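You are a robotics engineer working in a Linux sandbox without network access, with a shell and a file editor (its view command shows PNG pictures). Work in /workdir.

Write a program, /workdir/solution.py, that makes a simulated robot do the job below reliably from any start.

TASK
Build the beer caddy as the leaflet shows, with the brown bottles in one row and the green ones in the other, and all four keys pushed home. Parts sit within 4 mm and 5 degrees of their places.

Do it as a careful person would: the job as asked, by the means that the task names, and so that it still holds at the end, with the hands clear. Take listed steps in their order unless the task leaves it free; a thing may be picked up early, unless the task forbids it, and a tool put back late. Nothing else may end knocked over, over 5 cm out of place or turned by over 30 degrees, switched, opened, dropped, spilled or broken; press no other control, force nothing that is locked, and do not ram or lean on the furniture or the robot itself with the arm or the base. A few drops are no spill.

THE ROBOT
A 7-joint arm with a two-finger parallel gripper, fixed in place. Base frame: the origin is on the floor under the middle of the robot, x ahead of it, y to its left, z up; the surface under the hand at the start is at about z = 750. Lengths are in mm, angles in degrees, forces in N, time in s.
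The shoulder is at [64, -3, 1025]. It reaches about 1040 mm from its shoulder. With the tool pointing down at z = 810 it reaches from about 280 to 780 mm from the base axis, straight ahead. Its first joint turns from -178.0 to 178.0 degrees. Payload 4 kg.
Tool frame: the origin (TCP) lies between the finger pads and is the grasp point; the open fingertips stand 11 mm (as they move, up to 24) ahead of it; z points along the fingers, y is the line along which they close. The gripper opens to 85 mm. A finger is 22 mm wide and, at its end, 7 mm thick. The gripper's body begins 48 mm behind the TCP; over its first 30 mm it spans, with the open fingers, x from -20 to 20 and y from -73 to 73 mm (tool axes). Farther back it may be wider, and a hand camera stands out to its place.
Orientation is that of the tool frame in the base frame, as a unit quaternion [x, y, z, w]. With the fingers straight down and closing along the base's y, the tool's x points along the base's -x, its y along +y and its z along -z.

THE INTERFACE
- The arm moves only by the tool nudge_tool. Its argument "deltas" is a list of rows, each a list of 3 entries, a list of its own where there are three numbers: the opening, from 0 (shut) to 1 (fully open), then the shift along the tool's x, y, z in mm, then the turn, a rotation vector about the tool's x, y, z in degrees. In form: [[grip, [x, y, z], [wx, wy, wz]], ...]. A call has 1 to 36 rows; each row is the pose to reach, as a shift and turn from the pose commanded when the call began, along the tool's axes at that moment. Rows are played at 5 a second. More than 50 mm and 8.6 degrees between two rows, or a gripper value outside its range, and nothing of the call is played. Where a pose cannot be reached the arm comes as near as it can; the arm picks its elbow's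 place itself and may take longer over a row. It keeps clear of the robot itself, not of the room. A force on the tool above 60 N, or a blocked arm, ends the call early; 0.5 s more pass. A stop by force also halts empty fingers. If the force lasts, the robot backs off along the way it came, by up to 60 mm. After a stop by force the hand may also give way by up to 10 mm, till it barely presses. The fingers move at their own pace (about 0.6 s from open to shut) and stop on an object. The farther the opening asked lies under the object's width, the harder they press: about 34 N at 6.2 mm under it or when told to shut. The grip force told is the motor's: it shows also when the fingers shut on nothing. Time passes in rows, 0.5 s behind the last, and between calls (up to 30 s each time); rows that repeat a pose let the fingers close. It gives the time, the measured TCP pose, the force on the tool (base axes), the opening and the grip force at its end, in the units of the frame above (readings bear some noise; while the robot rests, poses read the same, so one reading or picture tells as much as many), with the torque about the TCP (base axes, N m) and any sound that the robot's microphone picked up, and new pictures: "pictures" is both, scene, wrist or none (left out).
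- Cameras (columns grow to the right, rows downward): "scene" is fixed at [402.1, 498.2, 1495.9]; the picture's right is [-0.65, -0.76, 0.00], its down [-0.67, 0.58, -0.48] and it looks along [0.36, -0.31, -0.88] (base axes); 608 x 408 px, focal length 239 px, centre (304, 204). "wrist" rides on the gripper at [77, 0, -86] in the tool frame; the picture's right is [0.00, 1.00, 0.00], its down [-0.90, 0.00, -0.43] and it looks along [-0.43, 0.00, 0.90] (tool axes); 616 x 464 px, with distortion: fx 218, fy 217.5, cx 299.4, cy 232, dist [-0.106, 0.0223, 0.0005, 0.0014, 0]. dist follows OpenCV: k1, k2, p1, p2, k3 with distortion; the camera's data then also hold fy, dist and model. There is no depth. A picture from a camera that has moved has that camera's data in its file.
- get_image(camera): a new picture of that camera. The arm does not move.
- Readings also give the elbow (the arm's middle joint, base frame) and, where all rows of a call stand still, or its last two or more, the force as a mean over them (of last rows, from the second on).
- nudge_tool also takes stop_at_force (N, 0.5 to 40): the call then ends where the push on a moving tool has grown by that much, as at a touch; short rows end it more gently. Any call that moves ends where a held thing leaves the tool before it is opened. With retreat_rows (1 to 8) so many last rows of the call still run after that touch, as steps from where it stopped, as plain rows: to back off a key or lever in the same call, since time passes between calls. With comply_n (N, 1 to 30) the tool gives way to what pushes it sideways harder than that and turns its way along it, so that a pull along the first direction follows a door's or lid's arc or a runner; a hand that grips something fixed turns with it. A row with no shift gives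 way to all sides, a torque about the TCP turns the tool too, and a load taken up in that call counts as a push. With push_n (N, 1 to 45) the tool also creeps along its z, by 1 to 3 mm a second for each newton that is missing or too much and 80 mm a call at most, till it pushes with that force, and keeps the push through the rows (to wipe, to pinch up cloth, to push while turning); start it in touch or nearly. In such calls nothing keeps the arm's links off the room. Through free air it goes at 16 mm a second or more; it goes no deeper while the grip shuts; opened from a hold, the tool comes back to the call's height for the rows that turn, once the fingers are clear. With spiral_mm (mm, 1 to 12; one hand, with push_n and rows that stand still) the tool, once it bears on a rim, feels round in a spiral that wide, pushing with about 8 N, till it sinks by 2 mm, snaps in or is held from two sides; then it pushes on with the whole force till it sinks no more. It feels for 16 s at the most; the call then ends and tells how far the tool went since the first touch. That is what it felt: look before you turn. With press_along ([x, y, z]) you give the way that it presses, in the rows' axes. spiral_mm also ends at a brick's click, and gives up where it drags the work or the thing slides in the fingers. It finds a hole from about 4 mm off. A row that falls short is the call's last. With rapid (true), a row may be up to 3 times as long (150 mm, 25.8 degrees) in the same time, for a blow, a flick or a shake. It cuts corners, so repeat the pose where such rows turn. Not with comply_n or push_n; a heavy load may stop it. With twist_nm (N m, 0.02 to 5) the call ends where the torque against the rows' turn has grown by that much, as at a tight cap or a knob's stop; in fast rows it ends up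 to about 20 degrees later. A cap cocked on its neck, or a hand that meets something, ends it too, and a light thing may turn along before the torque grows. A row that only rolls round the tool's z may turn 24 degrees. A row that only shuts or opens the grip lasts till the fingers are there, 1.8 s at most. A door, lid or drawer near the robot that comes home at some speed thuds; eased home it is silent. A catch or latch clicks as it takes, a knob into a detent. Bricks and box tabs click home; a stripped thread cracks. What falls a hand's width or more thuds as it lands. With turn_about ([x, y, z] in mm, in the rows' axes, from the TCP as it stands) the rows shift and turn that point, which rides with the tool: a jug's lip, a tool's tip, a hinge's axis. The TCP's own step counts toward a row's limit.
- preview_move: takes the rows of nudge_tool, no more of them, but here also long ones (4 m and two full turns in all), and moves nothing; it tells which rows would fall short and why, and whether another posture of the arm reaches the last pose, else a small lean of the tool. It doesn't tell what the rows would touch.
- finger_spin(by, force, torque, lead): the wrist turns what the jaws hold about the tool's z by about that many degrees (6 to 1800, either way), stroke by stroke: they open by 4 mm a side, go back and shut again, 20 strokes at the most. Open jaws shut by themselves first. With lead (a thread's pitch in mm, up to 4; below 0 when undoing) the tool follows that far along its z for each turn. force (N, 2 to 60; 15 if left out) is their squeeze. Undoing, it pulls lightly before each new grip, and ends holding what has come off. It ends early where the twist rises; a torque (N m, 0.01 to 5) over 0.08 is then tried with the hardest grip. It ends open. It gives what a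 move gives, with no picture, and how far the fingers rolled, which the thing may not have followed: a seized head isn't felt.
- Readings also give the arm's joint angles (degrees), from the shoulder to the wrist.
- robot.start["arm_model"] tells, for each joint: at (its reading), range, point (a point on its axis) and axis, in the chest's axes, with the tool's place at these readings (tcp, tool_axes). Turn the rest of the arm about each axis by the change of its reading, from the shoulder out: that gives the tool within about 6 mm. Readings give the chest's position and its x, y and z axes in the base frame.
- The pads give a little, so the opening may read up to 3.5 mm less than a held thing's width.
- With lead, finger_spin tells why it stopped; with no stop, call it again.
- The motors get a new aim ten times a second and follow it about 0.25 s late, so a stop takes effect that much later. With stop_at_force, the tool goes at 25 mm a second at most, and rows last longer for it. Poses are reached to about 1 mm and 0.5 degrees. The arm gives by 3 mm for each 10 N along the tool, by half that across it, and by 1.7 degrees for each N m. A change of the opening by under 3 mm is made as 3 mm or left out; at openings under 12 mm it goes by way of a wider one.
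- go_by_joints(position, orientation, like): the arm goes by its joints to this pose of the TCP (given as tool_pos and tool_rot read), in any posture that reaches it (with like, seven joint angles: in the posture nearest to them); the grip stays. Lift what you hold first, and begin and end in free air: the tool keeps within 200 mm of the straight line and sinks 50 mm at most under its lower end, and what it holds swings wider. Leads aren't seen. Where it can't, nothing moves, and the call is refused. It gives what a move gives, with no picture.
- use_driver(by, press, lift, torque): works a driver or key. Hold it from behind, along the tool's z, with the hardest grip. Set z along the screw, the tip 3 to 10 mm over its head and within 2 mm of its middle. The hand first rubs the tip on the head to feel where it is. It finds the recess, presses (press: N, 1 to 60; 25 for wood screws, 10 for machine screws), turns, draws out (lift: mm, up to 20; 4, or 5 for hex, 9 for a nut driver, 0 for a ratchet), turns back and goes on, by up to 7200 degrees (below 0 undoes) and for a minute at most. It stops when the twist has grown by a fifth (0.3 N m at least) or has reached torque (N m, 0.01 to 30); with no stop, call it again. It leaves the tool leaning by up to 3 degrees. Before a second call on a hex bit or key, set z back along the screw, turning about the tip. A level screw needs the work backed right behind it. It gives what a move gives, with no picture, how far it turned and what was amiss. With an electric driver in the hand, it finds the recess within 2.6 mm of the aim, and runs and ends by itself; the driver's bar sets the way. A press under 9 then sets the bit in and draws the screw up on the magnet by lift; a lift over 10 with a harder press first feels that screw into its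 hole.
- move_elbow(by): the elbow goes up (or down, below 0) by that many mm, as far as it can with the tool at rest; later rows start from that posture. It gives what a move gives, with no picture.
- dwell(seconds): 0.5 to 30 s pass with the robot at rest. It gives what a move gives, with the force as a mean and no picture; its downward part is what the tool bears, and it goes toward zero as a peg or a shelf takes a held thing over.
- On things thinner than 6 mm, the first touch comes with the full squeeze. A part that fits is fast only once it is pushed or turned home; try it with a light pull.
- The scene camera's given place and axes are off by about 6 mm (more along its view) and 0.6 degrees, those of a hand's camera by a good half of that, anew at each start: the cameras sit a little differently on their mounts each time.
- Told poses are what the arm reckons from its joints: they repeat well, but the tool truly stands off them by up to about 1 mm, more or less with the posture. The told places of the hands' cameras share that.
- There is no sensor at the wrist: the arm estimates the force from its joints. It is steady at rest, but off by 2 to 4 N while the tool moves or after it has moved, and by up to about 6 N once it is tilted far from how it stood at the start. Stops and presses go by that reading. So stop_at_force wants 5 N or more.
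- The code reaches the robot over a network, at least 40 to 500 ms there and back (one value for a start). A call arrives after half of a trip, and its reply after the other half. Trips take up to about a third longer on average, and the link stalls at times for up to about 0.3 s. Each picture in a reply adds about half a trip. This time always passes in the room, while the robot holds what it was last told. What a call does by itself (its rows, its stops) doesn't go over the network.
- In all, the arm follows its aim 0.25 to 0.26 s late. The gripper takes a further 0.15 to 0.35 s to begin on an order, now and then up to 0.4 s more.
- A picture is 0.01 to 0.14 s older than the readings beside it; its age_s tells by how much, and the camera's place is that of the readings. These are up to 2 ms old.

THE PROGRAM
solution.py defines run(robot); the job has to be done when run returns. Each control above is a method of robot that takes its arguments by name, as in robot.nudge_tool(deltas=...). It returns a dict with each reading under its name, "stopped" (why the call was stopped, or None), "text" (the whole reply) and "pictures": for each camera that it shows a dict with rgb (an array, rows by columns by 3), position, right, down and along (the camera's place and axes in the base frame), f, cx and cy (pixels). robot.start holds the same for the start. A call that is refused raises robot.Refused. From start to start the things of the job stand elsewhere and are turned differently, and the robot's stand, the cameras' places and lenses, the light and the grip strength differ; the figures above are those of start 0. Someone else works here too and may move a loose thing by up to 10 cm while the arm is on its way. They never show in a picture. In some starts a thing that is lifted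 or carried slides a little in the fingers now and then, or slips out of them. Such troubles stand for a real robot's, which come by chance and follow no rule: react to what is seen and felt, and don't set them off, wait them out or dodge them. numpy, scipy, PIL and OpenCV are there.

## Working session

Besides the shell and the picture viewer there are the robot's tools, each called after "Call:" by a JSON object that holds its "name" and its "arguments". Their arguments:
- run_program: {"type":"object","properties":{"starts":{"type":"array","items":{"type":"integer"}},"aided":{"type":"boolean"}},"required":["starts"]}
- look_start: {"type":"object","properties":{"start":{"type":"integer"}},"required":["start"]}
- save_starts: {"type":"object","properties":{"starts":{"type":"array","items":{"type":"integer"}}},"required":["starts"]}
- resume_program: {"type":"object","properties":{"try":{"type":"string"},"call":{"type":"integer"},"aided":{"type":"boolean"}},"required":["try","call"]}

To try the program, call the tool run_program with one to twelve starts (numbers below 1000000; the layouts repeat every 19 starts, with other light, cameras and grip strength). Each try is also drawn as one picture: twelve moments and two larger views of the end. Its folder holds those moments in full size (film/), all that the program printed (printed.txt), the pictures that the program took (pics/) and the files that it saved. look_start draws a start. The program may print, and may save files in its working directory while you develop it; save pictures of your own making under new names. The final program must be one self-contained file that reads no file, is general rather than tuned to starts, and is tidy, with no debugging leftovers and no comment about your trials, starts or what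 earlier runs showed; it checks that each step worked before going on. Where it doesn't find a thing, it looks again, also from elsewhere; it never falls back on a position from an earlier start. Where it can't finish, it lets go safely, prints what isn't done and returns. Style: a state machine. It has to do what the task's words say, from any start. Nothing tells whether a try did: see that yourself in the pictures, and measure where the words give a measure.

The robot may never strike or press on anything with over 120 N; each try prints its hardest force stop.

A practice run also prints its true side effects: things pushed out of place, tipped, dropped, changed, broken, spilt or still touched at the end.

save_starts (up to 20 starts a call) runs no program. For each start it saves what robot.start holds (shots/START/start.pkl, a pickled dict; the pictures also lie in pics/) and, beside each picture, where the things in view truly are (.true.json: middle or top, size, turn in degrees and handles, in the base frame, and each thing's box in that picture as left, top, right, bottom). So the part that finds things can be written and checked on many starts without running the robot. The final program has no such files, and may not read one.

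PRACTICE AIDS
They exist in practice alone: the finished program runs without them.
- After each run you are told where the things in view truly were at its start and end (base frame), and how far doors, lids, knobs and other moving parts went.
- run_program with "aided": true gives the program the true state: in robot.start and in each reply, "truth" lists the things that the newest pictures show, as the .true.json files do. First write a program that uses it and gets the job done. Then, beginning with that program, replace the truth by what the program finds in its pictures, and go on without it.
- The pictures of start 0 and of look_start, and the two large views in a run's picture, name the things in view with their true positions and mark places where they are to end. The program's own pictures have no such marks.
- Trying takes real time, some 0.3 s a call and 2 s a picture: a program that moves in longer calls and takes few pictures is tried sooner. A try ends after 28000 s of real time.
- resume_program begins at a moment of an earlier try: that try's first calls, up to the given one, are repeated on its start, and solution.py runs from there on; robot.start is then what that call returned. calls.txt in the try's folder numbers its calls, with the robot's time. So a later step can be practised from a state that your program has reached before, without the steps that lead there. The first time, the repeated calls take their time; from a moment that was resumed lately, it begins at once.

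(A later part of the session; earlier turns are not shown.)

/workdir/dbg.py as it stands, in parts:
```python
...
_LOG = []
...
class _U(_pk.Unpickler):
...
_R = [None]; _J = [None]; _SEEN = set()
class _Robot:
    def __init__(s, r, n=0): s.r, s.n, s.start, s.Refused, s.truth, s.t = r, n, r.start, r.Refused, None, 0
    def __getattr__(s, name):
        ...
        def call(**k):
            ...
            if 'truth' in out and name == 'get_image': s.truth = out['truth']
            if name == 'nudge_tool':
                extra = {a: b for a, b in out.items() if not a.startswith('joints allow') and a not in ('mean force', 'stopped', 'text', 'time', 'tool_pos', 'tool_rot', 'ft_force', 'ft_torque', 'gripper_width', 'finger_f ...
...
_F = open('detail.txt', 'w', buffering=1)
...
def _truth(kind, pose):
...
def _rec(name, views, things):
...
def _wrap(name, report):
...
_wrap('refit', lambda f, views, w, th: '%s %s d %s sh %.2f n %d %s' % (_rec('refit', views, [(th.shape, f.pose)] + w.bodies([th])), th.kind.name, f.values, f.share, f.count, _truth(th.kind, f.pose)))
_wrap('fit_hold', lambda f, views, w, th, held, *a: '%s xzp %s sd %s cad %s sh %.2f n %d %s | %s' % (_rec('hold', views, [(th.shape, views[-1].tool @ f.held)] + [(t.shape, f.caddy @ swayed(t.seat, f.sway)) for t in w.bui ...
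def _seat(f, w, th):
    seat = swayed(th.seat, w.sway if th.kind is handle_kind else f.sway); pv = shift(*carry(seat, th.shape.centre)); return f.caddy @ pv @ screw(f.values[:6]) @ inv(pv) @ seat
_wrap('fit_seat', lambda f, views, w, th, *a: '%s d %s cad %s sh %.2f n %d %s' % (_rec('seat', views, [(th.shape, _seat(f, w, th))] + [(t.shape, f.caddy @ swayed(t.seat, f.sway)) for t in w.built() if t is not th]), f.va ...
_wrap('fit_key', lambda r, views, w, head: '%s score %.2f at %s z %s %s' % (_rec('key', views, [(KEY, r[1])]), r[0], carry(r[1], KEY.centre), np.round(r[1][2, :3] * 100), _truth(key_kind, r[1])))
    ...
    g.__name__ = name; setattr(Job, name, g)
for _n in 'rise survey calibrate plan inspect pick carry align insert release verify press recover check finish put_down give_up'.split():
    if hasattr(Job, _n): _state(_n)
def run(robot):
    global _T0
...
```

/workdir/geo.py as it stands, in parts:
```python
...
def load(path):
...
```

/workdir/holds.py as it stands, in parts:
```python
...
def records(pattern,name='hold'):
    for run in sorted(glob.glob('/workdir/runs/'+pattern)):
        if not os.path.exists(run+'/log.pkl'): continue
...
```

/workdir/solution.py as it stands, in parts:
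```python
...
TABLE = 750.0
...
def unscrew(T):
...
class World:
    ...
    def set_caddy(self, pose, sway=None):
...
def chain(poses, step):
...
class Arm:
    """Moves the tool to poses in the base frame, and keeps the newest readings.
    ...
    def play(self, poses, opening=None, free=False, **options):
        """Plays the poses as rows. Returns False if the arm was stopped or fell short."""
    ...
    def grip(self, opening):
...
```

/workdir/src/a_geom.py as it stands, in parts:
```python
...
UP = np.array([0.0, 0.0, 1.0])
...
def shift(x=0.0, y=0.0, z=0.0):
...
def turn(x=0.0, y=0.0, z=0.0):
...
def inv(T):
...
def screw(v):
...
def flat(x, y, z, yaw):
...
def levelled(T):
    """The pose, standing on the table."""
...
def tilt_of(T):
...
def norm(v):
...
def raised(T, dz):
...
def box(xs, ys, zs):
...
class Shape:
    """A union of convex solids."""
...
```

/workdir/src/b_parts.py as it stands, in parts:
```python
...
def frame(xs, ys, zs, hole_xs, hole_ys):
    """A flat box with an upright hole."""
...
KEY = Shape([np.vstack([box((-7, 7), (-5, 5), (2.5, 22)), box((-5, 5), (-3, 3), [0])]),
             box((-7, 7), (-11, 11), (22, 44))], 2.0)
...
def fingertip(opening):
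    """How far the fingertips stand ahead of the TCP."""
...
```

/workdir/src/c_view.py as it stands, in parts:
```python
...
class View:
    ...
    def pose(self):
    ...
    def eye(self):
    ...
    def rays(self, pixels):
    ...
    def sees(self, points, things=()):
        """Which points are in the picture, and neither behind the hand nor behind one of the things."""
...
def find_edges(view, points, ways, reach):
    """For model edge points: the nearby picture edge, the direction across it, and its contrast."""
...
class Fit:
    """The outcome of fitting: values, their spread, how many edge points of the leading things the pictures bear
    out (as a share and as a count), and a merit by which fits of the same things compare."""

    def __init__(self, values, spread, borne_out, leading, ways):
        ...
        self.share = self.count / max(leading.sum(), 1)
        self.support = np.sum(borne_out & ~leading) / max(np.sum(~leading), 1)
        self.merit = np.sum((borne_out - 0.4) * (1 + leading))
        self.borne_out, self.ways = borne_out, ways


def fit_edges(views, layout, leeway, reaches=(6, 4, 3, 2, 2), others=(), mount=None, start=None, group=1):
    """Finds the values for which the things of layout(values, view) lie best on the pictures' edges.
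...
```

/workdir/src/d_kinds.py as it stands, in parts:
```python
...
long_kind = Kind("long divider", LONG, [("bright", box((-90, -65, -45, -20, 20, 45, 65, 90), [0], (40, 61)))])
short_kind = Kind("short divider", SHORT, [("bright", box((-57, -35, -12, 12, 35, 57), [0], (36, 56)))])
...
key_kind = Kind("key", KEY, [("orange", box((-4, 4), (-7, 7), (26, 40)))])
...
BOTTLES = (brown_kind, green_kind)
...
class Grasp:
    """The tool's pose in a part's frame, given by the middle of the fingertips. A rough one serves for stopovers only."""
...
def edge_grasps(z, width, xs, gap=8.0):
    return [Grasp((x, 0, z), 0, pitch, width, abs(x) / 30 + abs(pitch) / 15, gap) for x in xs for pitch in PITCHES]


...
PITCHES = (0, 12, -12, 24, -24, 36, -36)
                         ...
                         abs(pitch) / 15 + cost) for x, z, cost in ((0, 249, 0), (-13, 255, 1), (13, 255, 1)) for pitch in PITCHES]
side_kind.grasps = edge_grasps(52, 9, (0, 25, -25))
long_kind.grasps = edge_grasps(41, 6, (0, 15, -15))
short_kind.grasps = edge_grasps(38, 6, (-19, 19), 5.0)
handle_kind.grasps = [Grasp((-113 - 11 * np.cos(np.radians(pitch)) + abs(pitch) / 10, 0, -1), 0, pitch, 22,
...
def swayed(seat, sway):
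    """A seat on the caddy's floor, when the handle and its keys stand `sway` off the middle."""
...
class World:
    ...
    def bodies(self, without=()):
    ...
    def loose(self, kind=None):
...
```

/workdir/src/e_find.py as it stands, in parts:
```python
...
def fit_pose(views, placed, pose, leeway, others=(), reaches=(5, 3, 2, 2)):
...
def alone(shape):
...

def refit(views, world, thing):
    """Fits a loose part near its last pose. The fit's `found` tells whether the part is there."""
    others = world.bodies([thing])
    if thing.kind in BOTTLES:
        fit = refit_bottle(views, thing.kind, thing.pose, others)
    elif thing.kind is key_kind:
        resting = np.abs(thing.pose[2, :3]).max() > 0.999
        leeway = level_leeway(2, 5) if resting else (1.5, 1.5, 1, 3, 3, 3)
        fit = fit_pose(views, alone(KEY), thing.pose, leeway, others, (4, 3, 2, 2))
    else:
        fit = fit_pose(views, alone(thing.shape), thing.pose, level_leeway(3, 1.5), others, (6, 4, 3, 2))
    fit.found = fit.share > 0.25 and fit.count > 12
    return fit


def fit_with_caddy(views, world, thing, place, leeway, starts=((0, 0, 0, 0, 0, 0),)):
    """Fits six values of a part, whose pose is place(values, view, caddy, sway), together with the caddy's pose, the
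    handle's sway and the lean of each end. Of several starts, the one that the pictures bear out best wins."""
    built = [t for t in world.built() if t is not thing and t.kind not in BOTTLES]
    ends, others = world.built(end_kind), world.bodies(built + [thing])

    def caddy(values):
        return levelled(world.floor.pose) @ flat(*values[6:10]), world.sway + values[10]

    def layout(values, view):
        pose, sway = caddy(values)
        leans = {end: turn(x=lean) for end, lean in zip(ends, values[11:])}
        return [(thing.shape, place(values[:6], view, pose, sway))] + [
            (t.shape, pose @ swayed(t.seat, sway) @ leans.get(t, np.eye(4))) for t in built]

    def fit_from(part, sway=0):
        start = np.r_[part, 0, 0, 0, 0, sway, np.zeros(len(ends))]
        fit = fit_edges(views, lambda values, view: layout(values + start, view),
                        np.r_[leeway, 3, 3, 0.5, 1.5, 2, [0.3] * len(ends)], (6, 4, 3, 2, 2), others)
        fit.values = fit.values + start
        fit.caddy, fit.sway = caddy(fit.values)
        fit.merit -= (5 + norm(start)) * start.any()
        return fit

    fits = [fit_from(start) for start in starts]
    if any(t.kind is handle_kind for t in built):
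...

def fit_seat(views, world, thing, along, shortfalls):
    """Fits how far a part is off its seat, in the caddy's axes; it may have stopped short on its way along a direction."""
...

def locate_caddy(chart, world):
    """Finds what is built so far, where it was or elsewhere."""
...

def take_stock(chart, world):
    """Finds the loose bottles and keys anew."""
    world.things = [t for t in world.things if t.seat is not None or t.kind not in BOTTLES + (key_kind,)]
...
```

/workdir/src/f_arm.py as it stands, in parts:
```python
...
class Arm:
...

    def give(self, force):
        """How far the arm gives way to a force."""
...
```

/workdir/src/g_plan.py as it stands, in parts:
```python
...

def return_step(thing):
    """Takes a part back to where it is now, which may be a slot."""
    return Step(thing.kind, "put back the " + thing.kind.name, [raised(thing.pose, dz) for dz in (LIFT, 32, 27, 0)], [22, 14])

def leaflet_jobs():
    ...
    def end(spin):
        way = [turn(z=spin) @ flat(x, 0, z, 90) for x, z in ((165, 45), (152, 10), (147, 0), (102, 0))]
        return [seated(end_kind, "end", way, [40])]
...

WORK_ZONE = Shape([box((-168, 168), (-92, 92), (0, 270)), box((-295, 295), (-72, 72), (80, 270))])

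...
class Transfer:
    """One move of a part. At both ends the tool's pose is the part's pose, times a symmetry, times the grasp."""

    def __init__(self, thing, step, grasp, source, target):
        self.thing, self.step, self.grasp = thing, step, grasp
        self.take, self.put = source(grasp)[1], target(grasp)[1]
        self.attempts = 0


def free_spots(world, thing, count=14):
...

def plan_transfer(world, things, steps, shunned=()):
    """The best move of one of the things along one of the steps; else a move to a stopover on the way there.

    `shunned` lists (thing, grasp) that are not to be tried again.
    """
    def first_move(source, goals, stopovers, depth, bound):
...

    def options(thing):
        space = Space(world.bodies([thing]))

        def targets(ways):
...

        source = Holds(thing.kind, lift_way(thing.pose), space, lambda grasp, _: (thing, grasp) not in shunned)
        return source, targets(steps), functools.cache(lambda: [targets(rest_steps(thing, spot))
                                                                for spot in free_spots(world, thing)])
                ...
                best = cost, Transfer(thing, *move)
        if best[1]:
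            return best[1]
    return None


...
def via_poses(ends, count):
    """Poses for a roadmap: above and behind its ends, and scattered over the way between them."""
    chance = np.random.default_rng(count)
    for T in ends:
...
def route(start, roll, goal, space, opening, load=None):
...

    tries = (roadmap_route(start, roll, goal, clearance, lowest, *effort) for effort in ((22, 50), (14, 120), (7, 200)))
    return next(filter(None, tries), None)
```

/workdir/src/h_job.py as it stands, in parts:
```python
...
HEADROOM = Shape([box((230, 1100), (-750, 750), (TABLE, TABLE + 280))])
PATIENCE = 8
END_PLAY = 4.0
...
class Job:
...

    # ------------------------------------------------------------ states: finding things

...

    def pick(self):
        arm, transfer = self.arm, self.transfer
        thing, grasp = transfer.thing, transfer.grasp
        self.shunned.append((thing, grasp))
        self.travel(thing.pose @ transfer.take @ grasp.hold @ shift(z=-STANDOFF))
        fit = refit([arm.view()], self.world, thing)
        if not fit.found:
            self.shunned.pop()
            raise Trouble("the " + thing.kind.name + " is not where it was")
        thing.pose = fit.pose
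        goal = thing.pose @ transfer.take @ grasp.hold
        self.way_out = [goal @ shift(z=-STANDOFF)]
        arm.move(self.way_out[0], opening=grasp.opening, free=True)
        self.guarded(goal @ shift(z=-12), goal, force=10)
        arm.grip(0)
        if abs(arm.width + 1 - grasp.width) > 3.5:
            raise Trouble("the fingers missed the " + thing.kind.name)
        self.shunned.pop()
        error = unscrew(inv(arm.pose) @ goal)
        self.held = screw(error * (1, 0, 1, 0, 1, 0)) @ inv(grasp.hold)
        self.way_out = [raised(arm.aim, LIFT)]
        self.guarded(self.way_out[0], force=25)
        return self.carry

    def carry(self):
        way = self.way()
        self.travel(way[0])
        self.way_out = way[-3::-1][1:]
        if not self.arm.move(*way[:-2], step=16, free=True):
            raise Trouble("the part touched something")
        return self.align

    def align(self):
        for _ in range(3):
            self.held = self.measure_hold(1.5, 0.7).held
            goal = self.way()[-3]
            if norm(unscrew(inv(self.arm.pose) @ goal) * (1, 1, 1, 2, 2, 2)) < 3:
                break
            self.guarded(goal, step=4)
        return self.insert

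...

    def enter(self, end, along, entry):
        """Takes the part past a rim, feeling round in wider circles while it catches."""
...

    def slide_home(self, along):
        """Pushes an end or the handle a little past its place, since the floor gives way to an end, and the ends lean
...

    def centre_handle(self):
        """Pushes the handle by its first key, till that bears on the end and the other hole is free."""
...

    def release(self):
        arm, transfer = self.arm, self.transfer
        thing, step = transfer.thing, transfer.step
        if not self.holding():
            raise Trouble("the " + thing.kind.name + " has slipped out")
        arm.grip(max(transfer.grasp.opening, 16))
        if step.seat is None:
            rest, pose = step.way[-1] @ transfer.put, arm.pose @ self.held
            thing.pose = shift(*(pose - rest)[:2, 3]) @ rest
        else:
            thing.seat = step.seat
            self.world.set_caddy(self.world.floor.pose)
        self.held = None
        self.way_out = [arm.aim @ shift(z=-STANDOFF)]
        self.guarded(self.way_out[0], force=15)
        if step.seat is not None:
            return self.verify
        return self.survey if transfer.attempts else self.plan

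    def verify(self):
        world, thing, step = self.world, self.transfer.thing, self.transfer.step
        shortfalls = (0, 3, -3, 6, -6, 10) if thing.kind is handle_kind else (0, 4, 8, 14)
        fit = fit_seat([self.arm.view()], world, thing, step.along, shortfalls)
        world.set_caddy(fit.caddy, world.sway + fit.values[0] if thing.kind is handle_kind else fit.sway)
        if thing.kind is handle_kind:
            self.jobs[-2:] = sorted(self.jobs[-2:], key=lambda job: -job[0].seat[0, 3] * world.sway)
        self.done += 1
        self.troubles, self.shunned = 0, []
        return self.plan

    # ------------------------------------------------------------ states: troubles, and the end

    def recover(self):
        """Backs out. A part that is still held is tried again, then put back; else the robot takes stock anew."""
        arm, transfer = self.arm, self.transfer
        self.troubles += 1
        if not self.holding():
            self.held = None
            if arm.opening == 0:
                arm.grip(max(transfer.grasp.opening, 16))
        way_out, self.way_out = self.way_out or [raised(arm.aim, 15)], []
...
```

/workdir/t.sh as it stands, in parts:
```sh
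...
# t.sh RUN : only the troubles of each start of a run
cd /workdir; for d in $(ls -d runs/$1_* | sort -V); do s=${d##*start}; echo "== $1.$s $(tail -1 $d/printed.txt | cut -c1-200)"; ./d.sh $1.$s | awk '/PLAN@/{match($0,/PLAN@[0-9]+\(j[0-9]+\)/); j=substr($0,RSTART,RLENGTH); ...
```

```bash
cd /workdir; cat > st.py <<'E'
# offline: exec(open('st.py').read()); job=state('017.0','441_plan')
exec(open('/workdir/holds.py').read())
os.makedirs('/tmp/w',exist_ok=True); os.chdir('/tmp/w'); exec(open('/workdir/dbg.py').read().split('class _Robot')[0]+'class _Robot: pass\n'); os.chdir('/workdir')
def state(run,name):
    job=_U(open('/workdir/runs/%s/st/%s.pkl'%(run.replace('.','_start'),name),'rb')).load()[0]
    for k,v in World().__dict__.items(): job.world.__dict__.setdefault(k,v)
    return job
E
./d.sh 017.0 430 520 | cut -c1-170 | grep -v "key pic\|stock" | head; ls runs/017_start0/st | grep plan | sort -n | tail -8 | xargs
cat > t24.py <<'E'
exec(open('st.py').read())
job=state('017.0',sys.argv[1]); w=job.world
for t in w.loose(): print(t.kind.name,t.middle,t.pose[:3,:3].T.ravel(), carry(inv(w.tray),t.middle), carry(inv(w.floor.pose),t.middle))
t=w.loose(key_kind)[0]; sp=Space(w.bodies([t]))
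for i,g in enumerate(key_kind.grasps):
    for s in key_kind.symmetries:
        T=t.pose@s@g.hold
        if T[2,2]<-.5:
            c=sp.hand_clearance([T],g.opening,9,-9)
            if c>0: print(i,g.rough,g.opening,'lean %.0f room %.0f clear %.1f'%(tilt_of(T@turn(x=180)),reach_room([T]),c), end=' | ')
E
python3 t24.py $(ls runs/017_start0/st | grep plan | sort -n | tail -1 | sed s/.pkl//)
```

```text
 #430 STOP stopped in row 9: the force on the tool changed by as much a [-0.6 -0.2 -0.8]
 #433 STOP stopped in row 10: the force on the tool changed by as much [-1.6 1.5 -0.6]
 touch beyond -2.8
release@439 verify@441  [65] seat pic 442 d [0. 7.1 1.8 3.2 -1.6 0.] cad [0.4 -0.2 -0.1 -0.1 0. 0.3 -0.1] sh 0.85 n 82 T?
PLAN@442(j15)  plan handle: handle at [528.8 376.6 778.] tilt 0 g0 -> [0. 0. 238.1]
inspect@442 pick@442  [66] refit pic 444 handle d [-0.1 0.5 -0.] sh 0.90 n 145 T-est [-0.8 -0. 0.] yaw 0.2 tilt 0/0.0
carry@448 align@451  [67] hold pic 452 xzp [0.2 0.8 0.] sd [0.5 0.7 0.6] cad [0. 0. 0. 0. 0. 0. 0.] sh 0.93 n 68 T-est [-0.5 0.8 0.2] yaw 0.2 tilt 0/0.0 | T-est [-0.3 0.4
insert@452 release@459 verify@461  [68] seat pic 462 d [0.2 -0.1 0.1 -0.2 0.2 -0.2] cad [0.7 0.4 0.4 -0. 0. 0.4 0.] sh 0.91 n 134 T-est [-0.2 -0.9 -0.6] yaw 0.1 tilt 0/0.
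PLAN@462(j16)  plan handle key: key at [545.4 340.6 780.] tilt 0 g4 -> [115.4 0. 232.]
pick@466  [70] refit pic 468 key d [0.1 0.2 -0.3] sh 0.82 n 64 T-est [1.1 0.2 0.] yaw -0.1 tilt 0/0.0
505_plan.pkl 522_plan.pkl 539_plan.pkl 556_plan.pkl 573_plan.pkl 590_plan.pkl 607_plan.pkl 624_plan.pkl
key [454.4 286.4 761.5] [-0.   0.5 -0.9 -0.2  0.8  0.5  1.   0.2  0.1] [-75.7 -89.1   3.5] [-184.8  -16.5   11.3]
```

```bash
cd /workdir; python3 - <<'E'
def sub(p,*pairs):
    s=open(p).read()
    for a,b in zip(pairs[::2],pairs[1::2]):
        assert s.count(a)==1,(p,a,s.count(a)); s=s.replace(a,b)
    open(p,'w').write(s)
open('ed.py','w').write('''def sub(p,*pairs):
    p='/workdir/'+p; s=open(p).read()
    for a,b in zip(pairs[::2],pairs[1::2]):
        assert s.count(a)==1,(p,a,s.count(a)); s=s.replace(a,b)
    open(p,'w').write(s)
def between(p,a,b,new):
    p='/workdir/'+p; s=open(p).read(); assert s.count(a)==1,(a,s.count(a)); i=s.index(a); j=s.index(b,i+1) if b else len(s)
    open(p,'w').write(s[:i]+new+s[j:])
''')
exec(open('ed.py').read())
sub('src/c_view.py','''    """The outcome of fitting: values, their spread, how many edge points of the leading things the pictures bear
    out (as a share and as a count), and a merit by which fits of the same things compare."""
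''','''    """The outcome of fitting: values, how many edge points of the leading things the pictures bear out (as a share
    and as a count), that share for the other things (support), and a merit by which fits of the same things compare."""
''')
sub('src/d_kinds.py','''side_kind.grasps = edge_grasps(52, 9, (0, 25, -25))
long_kind.grasps = edge_grasps(41, 6, (0, 15, -15))
short_kind.grasps = edge_grasps(38, 6, (-19, 19), 5.0)''','''side_kind.grasps = edge_grasps(52, 9, (62, 0))
long_kind.grasps = edge_grasps(41, 6, (0, 15, -15))
short_kind.grasps = edge_grasps(38, 6, (-19, 19), 5.0)''',
'''    return [Grasp((x, 0, z), 0, pitch, width, abs(x) / 30 + abs(pitch) / 15, gap) for x in xs for pitch in PITCHES]''',
'''    """Grasps of a panel's top edge. From the first of the places along it, the camera sees the panel's corners best."""
    return [Grasp((x, 0, z), 0, pitch, width, abs(x - xs[0]) / 20 + abs(pitch) / 12, gap) for x in xs for pitch in PITCHES]''')
between('src/e_find.py','def refit(views','def fit_with_caddy','''def refit(views, world, thing):
    """Fits a loose part near its last pose. The fit's `found` tells whether the part is there."""
    others = world.bodies([thing])
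    resting = np.abs(thing.pose[2, :3]).max() > 0.999
    if thing.kind in BOTTLES:
        fit = refit_bottle(views, thing.kind, thing.pose, others)
    elif thing.kind is key_kind:
        leeway = level_leeway(2, 5) if resting else (1.5, 1.5, 1, 3, 3, 3)
        fit = fit_pose(views, alone(KEY), thing.pose, leeway, others, (4, 3, 2, 2))
    else:
        leeway = level_leeway(3, 1.5) if resting else (2, 2, 1, 1, 1, 1)
        fit = fit_pose(views, alone(thing.shape), thing.pose, leeway, others, (6, 4, 3, 2))
    fit.found = fit.share > (0.4 if thing.kind in BOTTLES else 0.5) and fit.count > 12
    return fit


class Sighting:
    """The edges of a held part, just where a picture shows them, in the tool's frame. It serves as a shape in fits."""
    centre, radius = np.zeros(3), -np.inf

    def __init__(self, view, shape, held, others):
        fit = fit_edges([view], lambda values, _: [(shape, view.tool @ screw(values) @ held)],
                        (1, 0.5, 1, 0.3, 0.7, 0.5), (4, 3, 2), others)
        pose = view.tool @ screw(fit.values) @ held
        points, ways = shape.edges(carry(inv(pose), view.eye))
        points, ways = carry(pose, points), ways @ pose[:3, :3].T
        pixels, _, contrast = find_edges(view, points, ways, 2.0)
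        shown = view.sees(points, [(shape, pose)] + others) & (contrast > 7)
        points = view.eye + view.rays(pixels) * norm(points - view.eye)[:, None]
        self.points, self.ways = carry(inv(view.tool), points[shown]), ways[shown] @ view.tool[:3, :3]

    def edges(self, eye):
        return self.points, self.ways

    def move(self, change):
        self.points, self.ways = carry(change, self.points), self.ways @ change[:3, :3].T


def fit_slide(view, sighting, kind, width):
    """Whether a part has slid down and swivelled between the pads since it was sighted. The fit's `change` is that
    move in the tool's frame, or None. The edges that run from pad to pad tell most."""
    down = -view.tool[2, :3]
    pads = shift(z=fingertip(width) - 11) @ turn(y=np.degrees(np.arctan2(down[0], down[2])))
    aside = 2.0 if kind in BOTTLES + (key_kind,) else 0.6

    def fit_from(slide, swivel, leeway):
        def change(values):
            return pads @ screw(values + (0, 0, slide, 0, swivel, 0)) @ inv(pads)

        fit = fit_edges([view], lambda values, _: [(sighting, view.tool @ change(values))], leeway, (5, 3, 2, 1.5))
        fit.change = change(fit.values)
        weights = 1 + 3 * (np.abs(fit.ways @ view.tool[:3, 1]) > 0.95)
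        fit.merit = (np.sum((fit.borne_out - 0.4) * weights) / np.sqrt(len(sighting.points) + 1)
                     - slide / 40 - abs(swivel) / 30 - 0.3 * max(0, -1 - slide - fit.values[2]))
        return fit

    still = fit_from(0, 0, (0.2, 0.2, 0.3, 0.2, 0.2, 0.2))
    still.change = None
    still.merit += 1.0
    slid = [fit_from(slide, swivel, (aside, 0.3, 3, 0.3, 2.5, 0.3))
            for slide in (0, 4, 8, 12, 17) for swivel in (0, 3, -3, 6, -6, 9, -9, 13, -13)]
    return max([still] + slid, key=lambda fit: fit.merit)


''')
between('src/e_find.py','def fit_with_caddy','def fit_seat','''def fit_with_caddy(views, world, thing, place, leeway, starts=((0, 0, 0, 0, 0, 0),), pushes=()):
    """Fits six values of a part, whose pose is place(values, view, caddy, sway), together with the caddy's pose, the
    handle's sway and the lean of each end. Of several starts for the part, and for how far the caddy was pushed
    along its length, the one that the pictures bear out best wins."""
    built = [t for t in world.built() if t is not thing and t.kind not in BOTTLES]
    ends, others = world.built(end_kind), world.bodies(built + [thing])

    def caddy(values):
        return levelled(world.floor.pose) @ flat(*values[6:10]), world.sway + values[10]

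    def layout(values, view):
        pose, sway = caddy(values)
        leans = {end: turn(x=lean) for end, lean in zip(ends, values[11:])}
        return [(thing.shape, place(values[:6], view, pose, sway))] + [
            (t.shape, pose @ swayed(t.seat, sway) @ leans.get(t, np.eye(4))) for t in built]

    def fit_from(part, push=0, sway=0):
        start = np.r_[part, push, 0, 0, 0, sway, np.zeros(len(ends))]
        fit = fit_edges(views, lambda values, view: layout(values + start, view),
                        np.r_[leeway, 3, 3, 0.5, 1.5, 2, [0.3] * len(ends)], (6, 4, 3, 2, 2), others)
        fit.values = fit.values + start
        fit.caddy, fit.sway = caddy(fit.values)
        fit.merit -= (5 + norm(start)) * start.any()
        return fit

    fits = [fit_from(start) for start in starts] + [fit_from(starts[0], push) for push in pushes]
    if any(t.kind is handle_kind for t in built):
        fits += [fit_from(starts[0], 0, sway) for sway in (3, -3, 6, -6, 9, -9, 12, -12)]
    return max(fits, key=lambda fit: fit.merit)


def fit_hold(view, world, thing, held, leeway, pushes=()):
    """Fits a part's pose in the hand, close to where it is thought to be."""
    fit = fit_with_caddy([view], world, thing, lambda values, *_: view.tool @ screw(values) @ held,
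                         leeway * np.array([1.5, 0.3, 1.2, 0.2, 0.6, 0.3]), pushes=pushes)
    fit.held = screw(fit.values[:6]) @ held
    return fit


''')
between('src/e_find.py','def fit_seat','def locate_caddy','''def fit_seat(views, world, thing, along):
    """Fits how far a part is off its seat, in the caddy's axes; it may have stopped short on its way along a direction.
    The fit's `error` is that as a share of what the task allows."""
    def place(values, _, caddy, sway):
        seat = swayed(thing.seat, world.sway if thing.kind is handle_kind else sway)
        pivot = shift(*carry(seat, thing.shape.centre))
        return caddy @ pivot @ screw(values) @ inv(pivot) @ seat

    shortfalls = (0, 3, -3, 6, -6, 10) if thing.kind is handle_kind else (0, 4, 8, 14, 22)
    fit = fit_with_caddy(views, world, thing, place, (2, 2, 2, 1.5, 1.5, 1.5),
                         [np.r_[-short * along, 0, 0, 0] for short in shortfalls])
    fit.pose = place(fit.values[:6], None, fit.caddy, fit.sway)
    fit.error = max(norm(fit.values[thing.kind is handle_kind:3]) / 4, norm(fit.values[3:6]) / 5)
    return fit


''')
sub('src/f_arm.py','''    def give(self, force):''','''    def lift_elbow(self):
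        """The elbow sinks sideways as the hand rolls; this brings it back up."""
        sag = posture(self.pose)[2][2] - self.reply["elbow"][2]
        if sag > 35:
            self.read(self.robot.move_elbow(by=float(sag)))
            self.doubt += np.array([0.7, 0.1]) ** 2
            self.learn_aim()

    def give(self, force):''')
sub('src/g_plan.py','((165, 45), (152, 10), (147, 0), (102, 0))','((168, 62), (152, 12), (147, 0), (102, 0))',
'WORK_ZONE = Shape([box((-168, 168), (-92, 92), (0, 270))','WORK_ZONE = Shape([box((-178, 178), (-92, 92), (0, 270))',
'''    def __init__(self, thing, step, grasp, source, target):
        self.thing, self.step, self.grasp = thing, step, grasp
        self.take, self.put = source(grasp)[1], target(grasp)[1]
        self.attempts = 0
''','''    def __init__(self, thing, step, grasp, source, target):
        self.thing, self.step, self.grasp = thing, step, grasp
        self.take, self.put = inv(thing.pose) @ source.way[-1] @ source(grasp)[1], target(grasp)[1]
        self.origin, self.exit = source.way[-1] @ source(grasp)[1], LIFT * UP
        self.attempts = self.retakes = 0
''',
'''def return_step(thing):
    """Takes a part back to where it is now, which may be a slot."""
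    return Step(thing.kind, "put back the " + thing.kind.name, [raised(thing.pose, dz) for dz in (LIFT, 32, 27, 0)], [22, 14])''',
'''def return_step(kind, pose):
    """Takes a part back to where it came from, which may be a slot."""
    return Step(kind, "put back the " + kind.name, [raised(pose, dz) for dz in (60, 34, 28, 0)], [22, 14])''',
'''    def options(thing):
        space = Space(world.bodies([thing]))
''','''    def options(thing):
        space, pose = Space(world.bodies([thing])), squared(thing) if roughly else thing.pose
''',
'''        source = Holds(thing.kind, lift_way(thing.pose), space, lambda grasp, _: (thing, grasp) not in shunned)
''','''        source = Holds(thing.kind, lift_way(pose), space,
                       lambda grasp, _: (thing, grasp) not in shunned and grasp.rough >= roughly)
''',
'''def plan_transfer(world, things, steps, shunned=()):
    """The best move of one of the things along one of the steps; else a move to a stopover on the way there.

    `shunned` lists (thing, grasp) that are not to be tried again.
''','''def squared(thing):
    """The nearest pose in which a leaning part would rest on a face."""
    axis = np.abs(thing.pose[2, :3]).argmax()
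    up = thing.pose[:3, axis] * np.sign(thing.pose[2, axis])
    about = np.cross(up, UP)
    pivot = shift(*thing.middle)
    return pivot @ turn(*about / max(norm(about), 1e-9) * np.degrees(np.arccos(min(up[2], 1)))) @ inv(pivot) @ thing.pose


def plan_transfer(world, things, steps, shunned=(), roughly=False):
    """The best move of one of the things along one of the steps; else a move to a stopover on the way there.

    `shunned` lists (thing, grasp) that are not to be tried again. As a last resort, a leaning part is taken roughly,
    as if it rested on a face.
''',
'''        if best[1]:
            return best[1]
    return None
''','''        if best[1]:
            return best[1]
    return None if roughly else plan_transfer(world, things, steps, shunned, True)
''',
'''    tries = (roadmap_route(start, roll, goal, clearance, lowest, *effort) for effort in ((22, 50), (14, 120), (7, 200)))
''','''    efforts = [(40, 50)] * (load is not None) + [(22, 60), (14, 120), (7, 200)]
    tries = (roadmap_route(start, roll, goal, clearance, lowest, *effort) for effort in efforts)
''')
E
grep -n "spread" src/*.py dbg.py | cut -c1-120
```

```text
src/c_view.py:175:    def __init__(self, values, spread, borne_out, leading, ways):
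src/c_view.py:176:        self.values, self.spread = values, spread
src/c_view.py:192:    spread, borne_out, leading, directions = leeway, np.zeros(0, bool), np.zeros(0, bool), np.zeros((0
src/c_view.py:227:        spread = np.sqrt(np.diag(np.linalg.inv(normal)))
src/c_view.py:233:    return Fit(values, spread, borne_out, leading, directions)
src/e_find.py:54:    """Points spread over a box's faces, each with its share of the face as a vector along the face's n
src/e_find.py:102:    mean, spread = np.zeros(6), np.array(leeway, float)
src/e_find.py:104:        values = mean + spread * chance.standard_normal((tries, 6))
src/e_find.py:106:        mean, spread = best.mean(0), np.minimum(1.2 * best.std(0), spread)
dbg.py:74:_wrap('fit_hold', lambda f, views, w, th, held, *a: '%s xzp %s sd %s cad %s sh %.2f n %d %s | %s' % (_rec('hol
```

```bash
cd /workdir; python3 - <<'E'
exec(open('ed.py').read())
sub('src/c_view.py','''    def __init__(self, values, spread, borne_out, leading, ways):
        self.values, self.spread = values, spread
''','''    def __init__(self, values, borne_out, leading, ways):
        self.values, self.borne_out, self.ways = values, borne_out, ways
''','''        self.support = np.sum(borne_out & ~leading) / max(np.sum(~leading), 1)
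        self.merit = np.sum((borne_out - 0.4) * (1 + leading))
        self.borne_out, self.ways = borne_out, ways
''','''        self.support = (np.sum(borne_out & ~leading) + 20) / (np.sum(~leading) + 30)
        self.merit = np.sum((borne_out - 0.4) * (1 + leading))
''','spread, borne_out, leading, directions = leeway, np.zeros','borne_out, leading, directions = np.zeros',
'        spread = np.sqrt(np.diag(np.linalg.inv(normal)))\n','','Fit(values, spread, borne_out','Fit(values, borne_out')
sub('src/g_plan.py','''        self.origin, self.exit = source.way[-1] @ source(grasp)[1], LIFT * UP
        self.attempts = self.retakes = 0
''','''        self.home, self.exit = None, LIFT * UP
        self.attempts = self.retakes = 0
''','chance = np.random.default_rng(count)','chance = np.random.default_rng(int(100 * np.abs(ends[0]).sum()) + count)',
'''    """One move of a part. At both ends the tool's pose is the part's pose, times a symmetry, times the grasp."""''',
'''    """One move of a part. At both ends the tool's pose is the part's pose, times a symmetry, times the grasp.

    `home` is where the part came from, and `exit` the first shift that frees it.
    """''')
sub('src/e_find.py','''def take_stock(chart, world):''','''def find_panel(chart, world, thing):
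    """The pose of a loose panel or of the handle, or None."""
    others = world.bodies([thing])
    fits = [fit_pose(chart.views, alone(thing.shape), thing.pose @ shift(x=x), level_leeway(2, 0.5), others, (3, 2, 2))
            for x in (0, 5, -5, 10, -10, 16, -16)]
    best = max(fits, key=lambda fit: fit.merit)
    return best.pose if best.share > 0.4 else None


def take_stock(chart, world):''')
between('src/h_job.py','PATIENCE = 8','    # ------------------------------------------------------------ states: finding things','''PATIENCE = 12
END_PLAY = 4.0


class Trouble(Exception):
    """Something did not go as planned."""


class Job:
    """The state machine. Each state is a method that returns the next state, or None at the end."""

    def __init__(self, robot):
        self.arm, self.world, self.jobs = Arm(robot), World(), leaflet_jobs()
        self.done = 0
        self.transfer = self.steps = self.held = self.sighting = None
        self.way_out, self.shunned, self.troubles = [], [], 0

    def run(self, state):
        while state:
            try:
                state = state()
            except (Trouble, self.arm.robot.Refused) as trouble:
                print("Trouble:", trouble)
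                self.troubles += 1
                state = self.recover if self.troubles < PATIENCE + 3 else None
        if self.done < len(self.jobs):
            print("Not done:", ", ".join(job[0].title for job in self.jobs[self.done:]))

    # ------------------------------------------------------------ moving and looking

    def travel(self, goal, space=None):
        arm, load, carried = self.arm, None, []
        if self.held is not None:
            carried = [self.transfer.thing]
            load = carry(self.held, carried[0].shape.surface)
        self.way_out = []
        rows = route(arm.aim, arm.roll, goal, space or Space(self.world.bodies(carried)), int(round(arm.width)), load)
        if rows is None:
            raise Trouble("there is no free way")
        if not arm.play(rows, free=True):
            raise Trouble("the arm was stopped on its way")
        arm.lift_elbow()

    def guarded(self, *goals, step=8.0, force=12.0):
        if not self.arm.move(*goals, step=step, stop_at_force=force, free=True):
            raise Trouble("the hand touched something")

    def look_at(self, thing, count, distances):
        views = []
        for _ in range(count):
            goal = viewpoint(self.world, self.arm, thing, views, distances)
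            if goal is not None:
                self.travel(goal)
                views.append(self.arm.view())
        return views

    def way(self):
        """The tool's poses that take the held part along its step."""
        transfer, world = self.transfer, self.world
        return [T @ transfer.put @ inv(self.held) for T in transfer.step.placed(world.floor.pose, world.sway)]

    def short_of(self, goal, along):
        return (goal[:3, 3] - self.arm.pose[:3, 3]) @ along

    def touch(self, goal, along, force=7.0):
        """Goes to a pose and a little beyond, till something bears the tool. Returns how far beyond that was."""
        push = self.arm.give(force * along)
        for count in (1, 2, 3):
            aim = shift(*count * push) @ goal
            if not self.arm.move(aim, step=3, stop_at_force=force + 9) or self.short_of(aim, along) > 0.45 * push @ along:
                break
        return -self.short_of(goal, along)

    def holding(self):
        return self.held is not None and self.arm.width > self.transfer.grasp.width - 4

    def follow_slide(self, view):
        """Allows for a slide of the part in the fingers, and tells whether there was one. A part that can't be built
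        in as it is held now has to be put back."""
        world, transfer = self.world, self.transfer
        thing, step = transfer.thing, transfer.step
        if len(self.sighting.points) < 15:
            return False
        fit = fit_slide(view, self.sighting, thing.kind, transfer.grasp.width)
        usable = fit.share > 0.35
        if fit.change is not None and usable:
            self.held = fit.change @ self.held
            self.sighting.move(fit.change)
            grasp = copy.copy(transfer.grasp)
            grasp.hold = inv(self.held)
            cost, _ = best_hold(thing.kind, chain(step.placed(world.floor.pose, world.sway), 16), grasp,
                                Space(world.bodies([thing])), [transfer.put])
            usable = cost < np.inf and (thing.kind is not handle_kind or transfer.attempts or self.troubles > 3)
        if not usable and step.seat is not None:
            transfer.attempts = max(transfer.attempts, 1)
            raise Trouble("the " + thing.kind.name + " has slid in the fingers")
        return fit.change is not None

    def measure_hold(self, view, leeway=1.0, pushes=()):
        """Measures just where the part sits in the fingers, and where the caddy is."""
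        world = self.world
        fit = fit_hold(view, world, self.transfer.thing, self.held, leeway, pushes)
        if self.transfer.step.seat is not None:
            if fit.support < 0.35:
                raise Trouble("the caddy is not where it was")
            world.set_caddy(fit.caddy, fit.sway)
        return fit.held

''')
sub('src/h_job.py','''        take_stock(chart, world)
''','''        thing = self.transfer and self.transfer.thing
        if thing in world.loose() and thing.kind not in BOTTLES + (key_kind,):
            pose = find_panel(chart, world, thing)
            if pose is None:
                raise Trouble("the " + thing.kind.name + " is not to be seen")
            thing.pose = pose
        take_stock(chart, world)
''')
between('src/h_job.py','    def pick(self):','    def enter(self','''    def pick(self):
        arm, transfer = self.arm, self.transfer
        thing, grasp = transfer.thing, transfer.grasp
        self.shunned.append((thing, grasp))
        self.travel(thing.pose @ transfer.take @ grasp.hold @ shift(z=-STANDOFF))
        if not transfer.retakes:
            fit = refit([arm.view()], self.world, thing)
            if not fit.found:
                self.shunned.pop()
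                raise Trouble("the " + thing.kind.name + " is not where it was")
            thing.pose, transfer.home = fit.pose, fit.pose @ transfer.take
        goal = thing.pose @ transfer.take @ grasp.hold
        self.way_out = [goal, goal @ shift(z=-STANDOFF)]
        arm.move(self.way_out[-1], opening=grasp.opening, free=True)
        self.guarded(goal @ shift(z=-12), goal, force=10)
        arm.grip(0)
        if abs(arm.width + 1 - grasp.width) > (7 if grasp.rough else 3.5):
            raise Trouble("the fingers missed the " + thing.kind.name)
        self.shunned.pop()
        error = unscrew(inv(arm.pose) @ goal)
        self.held = screw(error * (1, 0, 1, 0, 1, 0)) @ inv(grasp.hold)
        self.sighting = Sighting(arm.view(), thing.shape, self.held, self.world.bodies([thing]))
        self.way_out = [arm.aim, shift(*transfer.exit) @ arm.aim]
        self.guarded(self.way_out[-1], force=25)
        return self.carry

    def carry(self):
        for _ in range(3):
            self.travel(self.way()[0])
            if not self.follow_slide(self.arm.view()):
                break
        self.way_out = self.way()[::-1]
        self.guarded(*self.way()[:-2], force=15)
        return self.align

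    def align(self):
        for _ in range(4):
            view = self.arm.view()
            self.follow_slide(view)
            self.held = self.measure_hold(view)
            goal = self.way()[-3]
            if norm(unscrew(inv(self.arm.pose) @ goal) * (1, 1, 1, 2, 2, 2)) < 3:
                break
            self.guarded(goal, step=4)
        return self.insert

    def insert(self):
        arm, world, step = self.arm, self.world, self.transfer.step
        built_in = step.seat is not None
        self.way_out = self.way()[::-1]
        gate, end = self.way()[-2:]
        along = (end - gate)[:3, 3] / norm((end - gate)[:3, 3])
        if step.kind is end_kind and built_in:
            self.guarded(raised(gate, 11), step=4)
            self.held = inv(gate) @ raised(gate @ self.held, self.touch(gate, -UP))
            gate, end = self.way()[-2:]
        arm.move(gate, step=4, stop_at_force=14, free=step.kind is not end_kind)
        for entry in step.entries:
            self.enter(end, along, entry)
        if step.kind is end_kind and built_in:
            self.push_end(along)
        elif step.kind is handle_kind and built_in:
            self.guarded(shift(*END_PLAY * along) @ end, end, step=4, force=16)
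        elif step.kind is short_kind and built_in:
            self.guarded(end, step=3)
        else:
            self.set_down(end, along)
        if built_in and step.kind is key_kind and world.built(handle_kind) and self.done == len(self.jobs) - 2:
            self.centre_handle()
        return self.release

''')
between('src/h_job.py','    def slide_home(self','    def centre_handle','''    def set_down(self, end, along):
        """Lowers the part till it is borne. A key that stops short is pushed harder."""
        arm, step = self.arm, self.transfer.step
        if arm.move(shift(*-5 * along) @ end, step=4, stop_at_force=12):
            self.touch(end, along)
        for force in (18, 30) if step.kind is key_kind and step.seat is not None else ():
            if self.short_of(end, along) > 2:
                self.touch(end, along, force)
        short = self.short_of(end, along)
        if short > (9 if step.seat is not None else 16):
            raise Trouble("the part is stuck")
        self.held = inv(end) @ shift(*short * along) @ end @ self.held
        arm.move(self.way()[-1])

    def push_end(self, along):
        """Slides an end home in short pushes, and looks each time how far the floor has given way. Where it binds,
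        the fingers let it settle on the table."""
        arm, floor = self.arm, self.world.floor
        start, gap = floor.middle, self.short_of(self.way()[-1], along)
        for _ in range(12):
            arm.move(shift(*min(2.5, 8 - gap) * along) @ self.way()[-1], step=4, stop_at_force=16)
            self.measure_hold(arm.view(), 0.5, (4, -4, 8, -8))
            before, gap = gap, self.short_of(self.way()[-1], along)
            if gap < 0.6:
                return
            if norm(floor.middle - start) > 15:
                break
            if gap > before - min(4, before / 2):
                arm.grip(self.transfer.grasp.width + 6)
                arm.grip(0)
        raise Trouble("the end does not go home")

''')
between('src/h_job.py','    def release(self):','def run(robot)','''    def release(self):
        arm, transfer = self.arm, self.transfer
        thing, step = transfer.thing, transfer.step
        if not self.holding():
            raise Trouble("the " + thing.kind.name + " has slipped out")
        arm.grip(max(transfer.grasp.opening, 16))
        if step.seat is None:
            rest, pose = step.way[-1] @ transfer.put, arm.pose @ self.held
            thing.pose = shift(*(pose - rest)[:2, 3]) @ rest
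        else:
            thing.seat = step.seat
            self.world.set_caddy(self.world.floor.pose)
        self.held, self.way_out = None, []
        arm.move(arm.aim @ shift(z=-STANDOFF), step=8, stop_at_force=15, free=True)
        if step.seat is not None:
            return self.verify
        return self.survey if transfer.attempts else self.plan

    def verify(self):
        """Looks whether the part is in its seat, in doubt from more sides. One that is askew is put in again."""
        world, transfer = self.world, self.transfer
        thing, step = transfer.thing, transfer.step
        views = [self.arm.view()]
        fit = fit_seat(views, world, thing, step.along)
        if fit.error > 0.55 or fit.share < 0.55 or fit.count < 20:
            views += self.look_at(thing, 2, (260, 330, 400))
            fit = fit_seat(views, world, thing, step.along)
        if fit.share < 0.25:
            thing.seat = None
            raise Trouble("the " + thing.kind.name + " is not in its place")
        world.set_caddy(fit.caddy, world.sway + fit.values[0] if thing.kind is handle_kind else fit.sway)
        if fit.error > 0.9 and transfer.retakes < 2:
            gate, end = step.placed(world.floor.pose, world.sway)[-2:]
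            thing.seat, thing.pose = None, fit.pose
            transfer.take, transfer.exit = transfer.put, (gate - end)[:3, 3]
            transfer.retakes += 1
            return self.pick
        if thing.kind is handle_kind:
            self.jobs[-2:] = sorted(self.jobs[-2:], key=lambda job: -job[0].seat[0, 3] * world.sway)
        self.done += 1
        self.troubles, self.shunned = 0, []
        return self.plan

    # ------------------------------------------------------------ states: troubles, and the end

    def recover(self):
        """Backs out. A part that is still held is tried once more, then put back; else the robot takes stock anew."""
        arm, transfer = self.arm, self.transfer
        way_out, self.way_out = chain(self.way_out or [arm.aim, raised(arm.aim, 15)], 5), []
        dropped_in = False
        if not self.holding():
            if self.held is not None and transfer.step.seat is not None:
                dropped_in = norm((arm.pose - self.way()[-1])[:2, 3]) < 15
                way_out = chain([arm.aim, arm.aim @ shift(z=-STANDOFF)], 5) if dropped_in else way_out
            self.held = None
            if arm.opening == 0:
                arm.grip(max(transfer.grasp.opening, 16))
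        nearest = np.argmin([norm((T - arm.pose)[:3, 3]) for T in way_out])
        arm.move(*way_out[nearest:], step=6, stop_at_force=30, free=True)
        if dropped_in:
            transfer.thing.seat = transfer.step.seat
            self.world.set_caddy(self.world.floor.pose)
            return self.verify
        if self.held is None:
            return self.survey if self.troubles < PATIENCE else self.finish
        transfer.attempts += 1
        if transfer.attempts > 4 or self.troubles > PATIENCE:
            return self.let_go
        if transfer.attempts == 2:
            self.shunned += [(transfer.thing, transfer.grasp)] * (self.troubles > 3)
            transfer.step, transfer.put = return_step(transfer.thing.kind, transfer.home), np.eye(4)
        return self.carry

    def let_go(self):
        """Lowers a part that can't be put anywhere till something bears it, and opens."""
        arm = self.arm
        arm.move(raised(arm.aim, TABLE - arm.aim[2, 3]), step=5, stop_at_force=8)
        arm.grip(max(self.transfer.grasp.opening, 16))
        self.transfer.thing.pose, self.held = arm.pose @ self.held, None
        arm.move(arm.aim @ shift(z=-STANDOFF), step=8, stop_at_force=15, free=True)
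        return self.survey if self.troubles < PATIENCE else self.finish

    def finish(self):
        self.troubles = PATIENCE + 2
        self.travel(SURVEY[1])
        return None


''')
sub('dbg.py',"""_wrap('fit_hold', lambda f, views, w, th, held, *a: '%s xzp %s sd %s cad %s sh %.2f n %d %s | %s' % (_rec('hold', views, [(th.shape, views[-1].tool @ f.held)] + [(t.shape, f.caddy @ swayed(t.seat, f.sway)) for t in w.built() if t is not th]), f.values[[0, 2, 4]], f.spread[[0, 2, 4]], f.values[6:], f.share, f.count, _truth(th.kind, views[-1].tool @ f.held), _truth(floor_kind, f.caddy).split(' yaw')[0]))""",
"""_wrap('fit_hold', lambda f, v, w, th, held, *a: '%s xzp %s cad %s sh %.2f n %d sup %.2f %s | %s' % (_rec('hold', [v], [(th.shape, v.tool @ f.held)] + [(t.shape, f.caddy @ swayed(t.seat, f.sway)) for t in w.built() if t is not th]), f.values[[0, 2, 4]], f.values[6:11], f.share, f.count, f.support, _truth(th.kind, v.tool @ f.held), _truth(floor_kind, f.caddy).split(' yaw')[0]))
def _slide(f, v, s, kind, width):
    job = _J[0]; P = v.tool @ (np.eye(4) if f.change is None else f.change) @ job.held
    out = _rec('slide', [v], [(kind.shape, P)]); _LOG[-1].update(points=s.points, ways=s.ways, held=job.held, width=width)
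    return '%s %s sh %.2f n %d %s' % (out, 'still' if f.change is None else 'SLID %s' % unscrew(f.change)[[0, 2, 4]], f.share, len(s.points), _truth(kind, P))
_wrap('fit_slide', _slide)
_wrap('find_panel', lambda r, ch, w, th: '%s %s' % (_rec('panel', ch.views, [(th.shape, th.pose if r is None else r)] + w.bodies([th])), None if r is None else (carry(r, th.shape.centre), _truth(th.kind, r))))
_S0 = Sighting.__init__
def _S1(self, v, shape, held, others):
    _S0(self, v, shape, held, others); _rec('sight', [v], [(shape, v.tool @ held)] + others)
Sighting.__init__ = _S1""",
"""d %s cad %s sh %.2f n %d %s' % (_rec('seat'""","""d %s cad %s sh %.2f n %d err %.2f %s' % (_rec('seat'""",
"f.values[:6], f.values[6:], f.share, f.count, _truth(th.kind, _seat","f.values[:6], f.values[6:11], f.share, f.count, f.error, _truth(th.kind, _seat",
"put_down give_up","let_go",
"            if name == 'nudge_tool':","            if name == 'move_elbow': _F.write('   #%d rows elbow %.0f p %s q %s\\n' % (s.n, k['by'], np.array(out['tool_pos']), np.round(out['joint angles']).astype(int)))\n            if name == 'nudge_tool':")
E
sed -i 's/TROUBLE|UNEXPECTED|STOP|Traceback/TROUBLE|UNEXPECTED|STOP|Traceback|SLID/' t.sh; ./mkd.sh; python3 -c "
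import ast;ast.parse(open('solution.py').read())"; cat mkd.sh; cat t19.py | head -50
```

```text
2224 solution.py
#!/bin/bash
# mkd.sh [STOP job] [resume pickle] -> dev solution.py
cd /workdir; ./mk.sh dbg.py
[ -n "$1" ] && echo "STOP = $1" >> solution.py
[ -n "$2" ] && echo "RESUME = '$(base64 -w0 $2)'" >> solution.py
true
exec(open('dev.py').read())
import time
def simulate(k,verbose):
    w=load_world(k); jobs=leaflet_jobs(); t0=time.time(); site=choose_site(w,jobs)
    print('==',k,'site',None if site is None else (int(site[0,3]),int(site[1,3]),round(yaw_of(site))),'%.0fs'%(time.time()-t0),flush=True)
    if site is None: return
    w.site=site
    here=hand_pose((470,-150,1130),75); roll=posture(here)[1]
    def go(goal,opening,space,load=None):
        nonlocal here,roll
        t=time.time(); r=route(here,roll,goal,space,opening,load); here=goal; roll=posture(goal)[1]
        return "NOROUTE %.1fs"%(time.time()-t) if r is None else '%d rows %.1fs'%(len(r),time.time()-t)
    todo=[[rest_step(floor_kind,site)]]+jobs
    i=0;n=0
    while i<len(todo) and n<40:
        n+=1; steps=todo[i]; t0=time.time(); things=[w.floor] if i==0 else w.loose(steps[0].kind)
        small=[t for t in w.loose() if t.kind in BOTTLES+(key_kind,)]
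        bl=within(WORK_ZONE,site,small)+(within(FLOOR,w.floor.pose,small,4) if i==0 else []) if i<5 else []
        if bl: things=bl[:1]; steps=[st for sp in free_spots(w,bl[0]) for st in rest_steps(bl[0],sp)[:1 if bl[0].kind in BOTTLES else None]]; print('   clear',bl[0].kind.name,bl[0].middle)
        tr=plan_transfer(w,things,steps) if things else None
        if tr is None:
            print('  ',i-1,steps[0].title,'NO PLAN %.0fs'%(time.time()-t0),[(int(tilt_of(t.pose)),t.middle.round()) for t in things])
            if not things: i+=1; continue
            th=things[0]; st=steps[0]
        else:
            th,st,g=tr.thing,tr.step,tr.grasp; dt=time.time()-t0
            T=th.pose@tr.take@g.hold; a=go(T@shift(z=-STANDOFF),g.opening,Space(w.bodies()))
            here=raised(T,45); way=[P@tr.put@g.hold for P in st.placed(w.floor.pose)]
            b=go(way[0],g.width,Space(w.bodies([th])),carry(inv(g.hold),th.shape.surface)); here=way[-1]@shift(z=-STANDOFF); roll=posture(here)[1]
            lean=lambda T:int(np.degrees(np.arccos(-T[2,2])))
            if verbose or 'NO' in a+b or (st.seat is None and th is not w.floor) or dt>8 or max(float(q.split()[-1][:-1]) for q in (a,b))>5 or max(lean(T),lean(way[-1]))>42: print('  ',i-1,st.title,'tilt',int(tilt_of(th.pose)),'g',th.kind.grasps.index(g),'lean',lean(T),lean(way[-1]),'plan %.1fs'%dt,a,'|',b,'->',int(tilt_of(st.way[-1])),st.way[-1][:2,3].round(),flush=True)
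        if st.seat is None: th.pose=st.way[-1]
        else: th.seat=st.seat; th.pose=w.floor.pose@st.seat
        i+= st in todo[i]
for k in map(int,sys.argv[2:]): simulate(k,int(sys.argv[1]))
```

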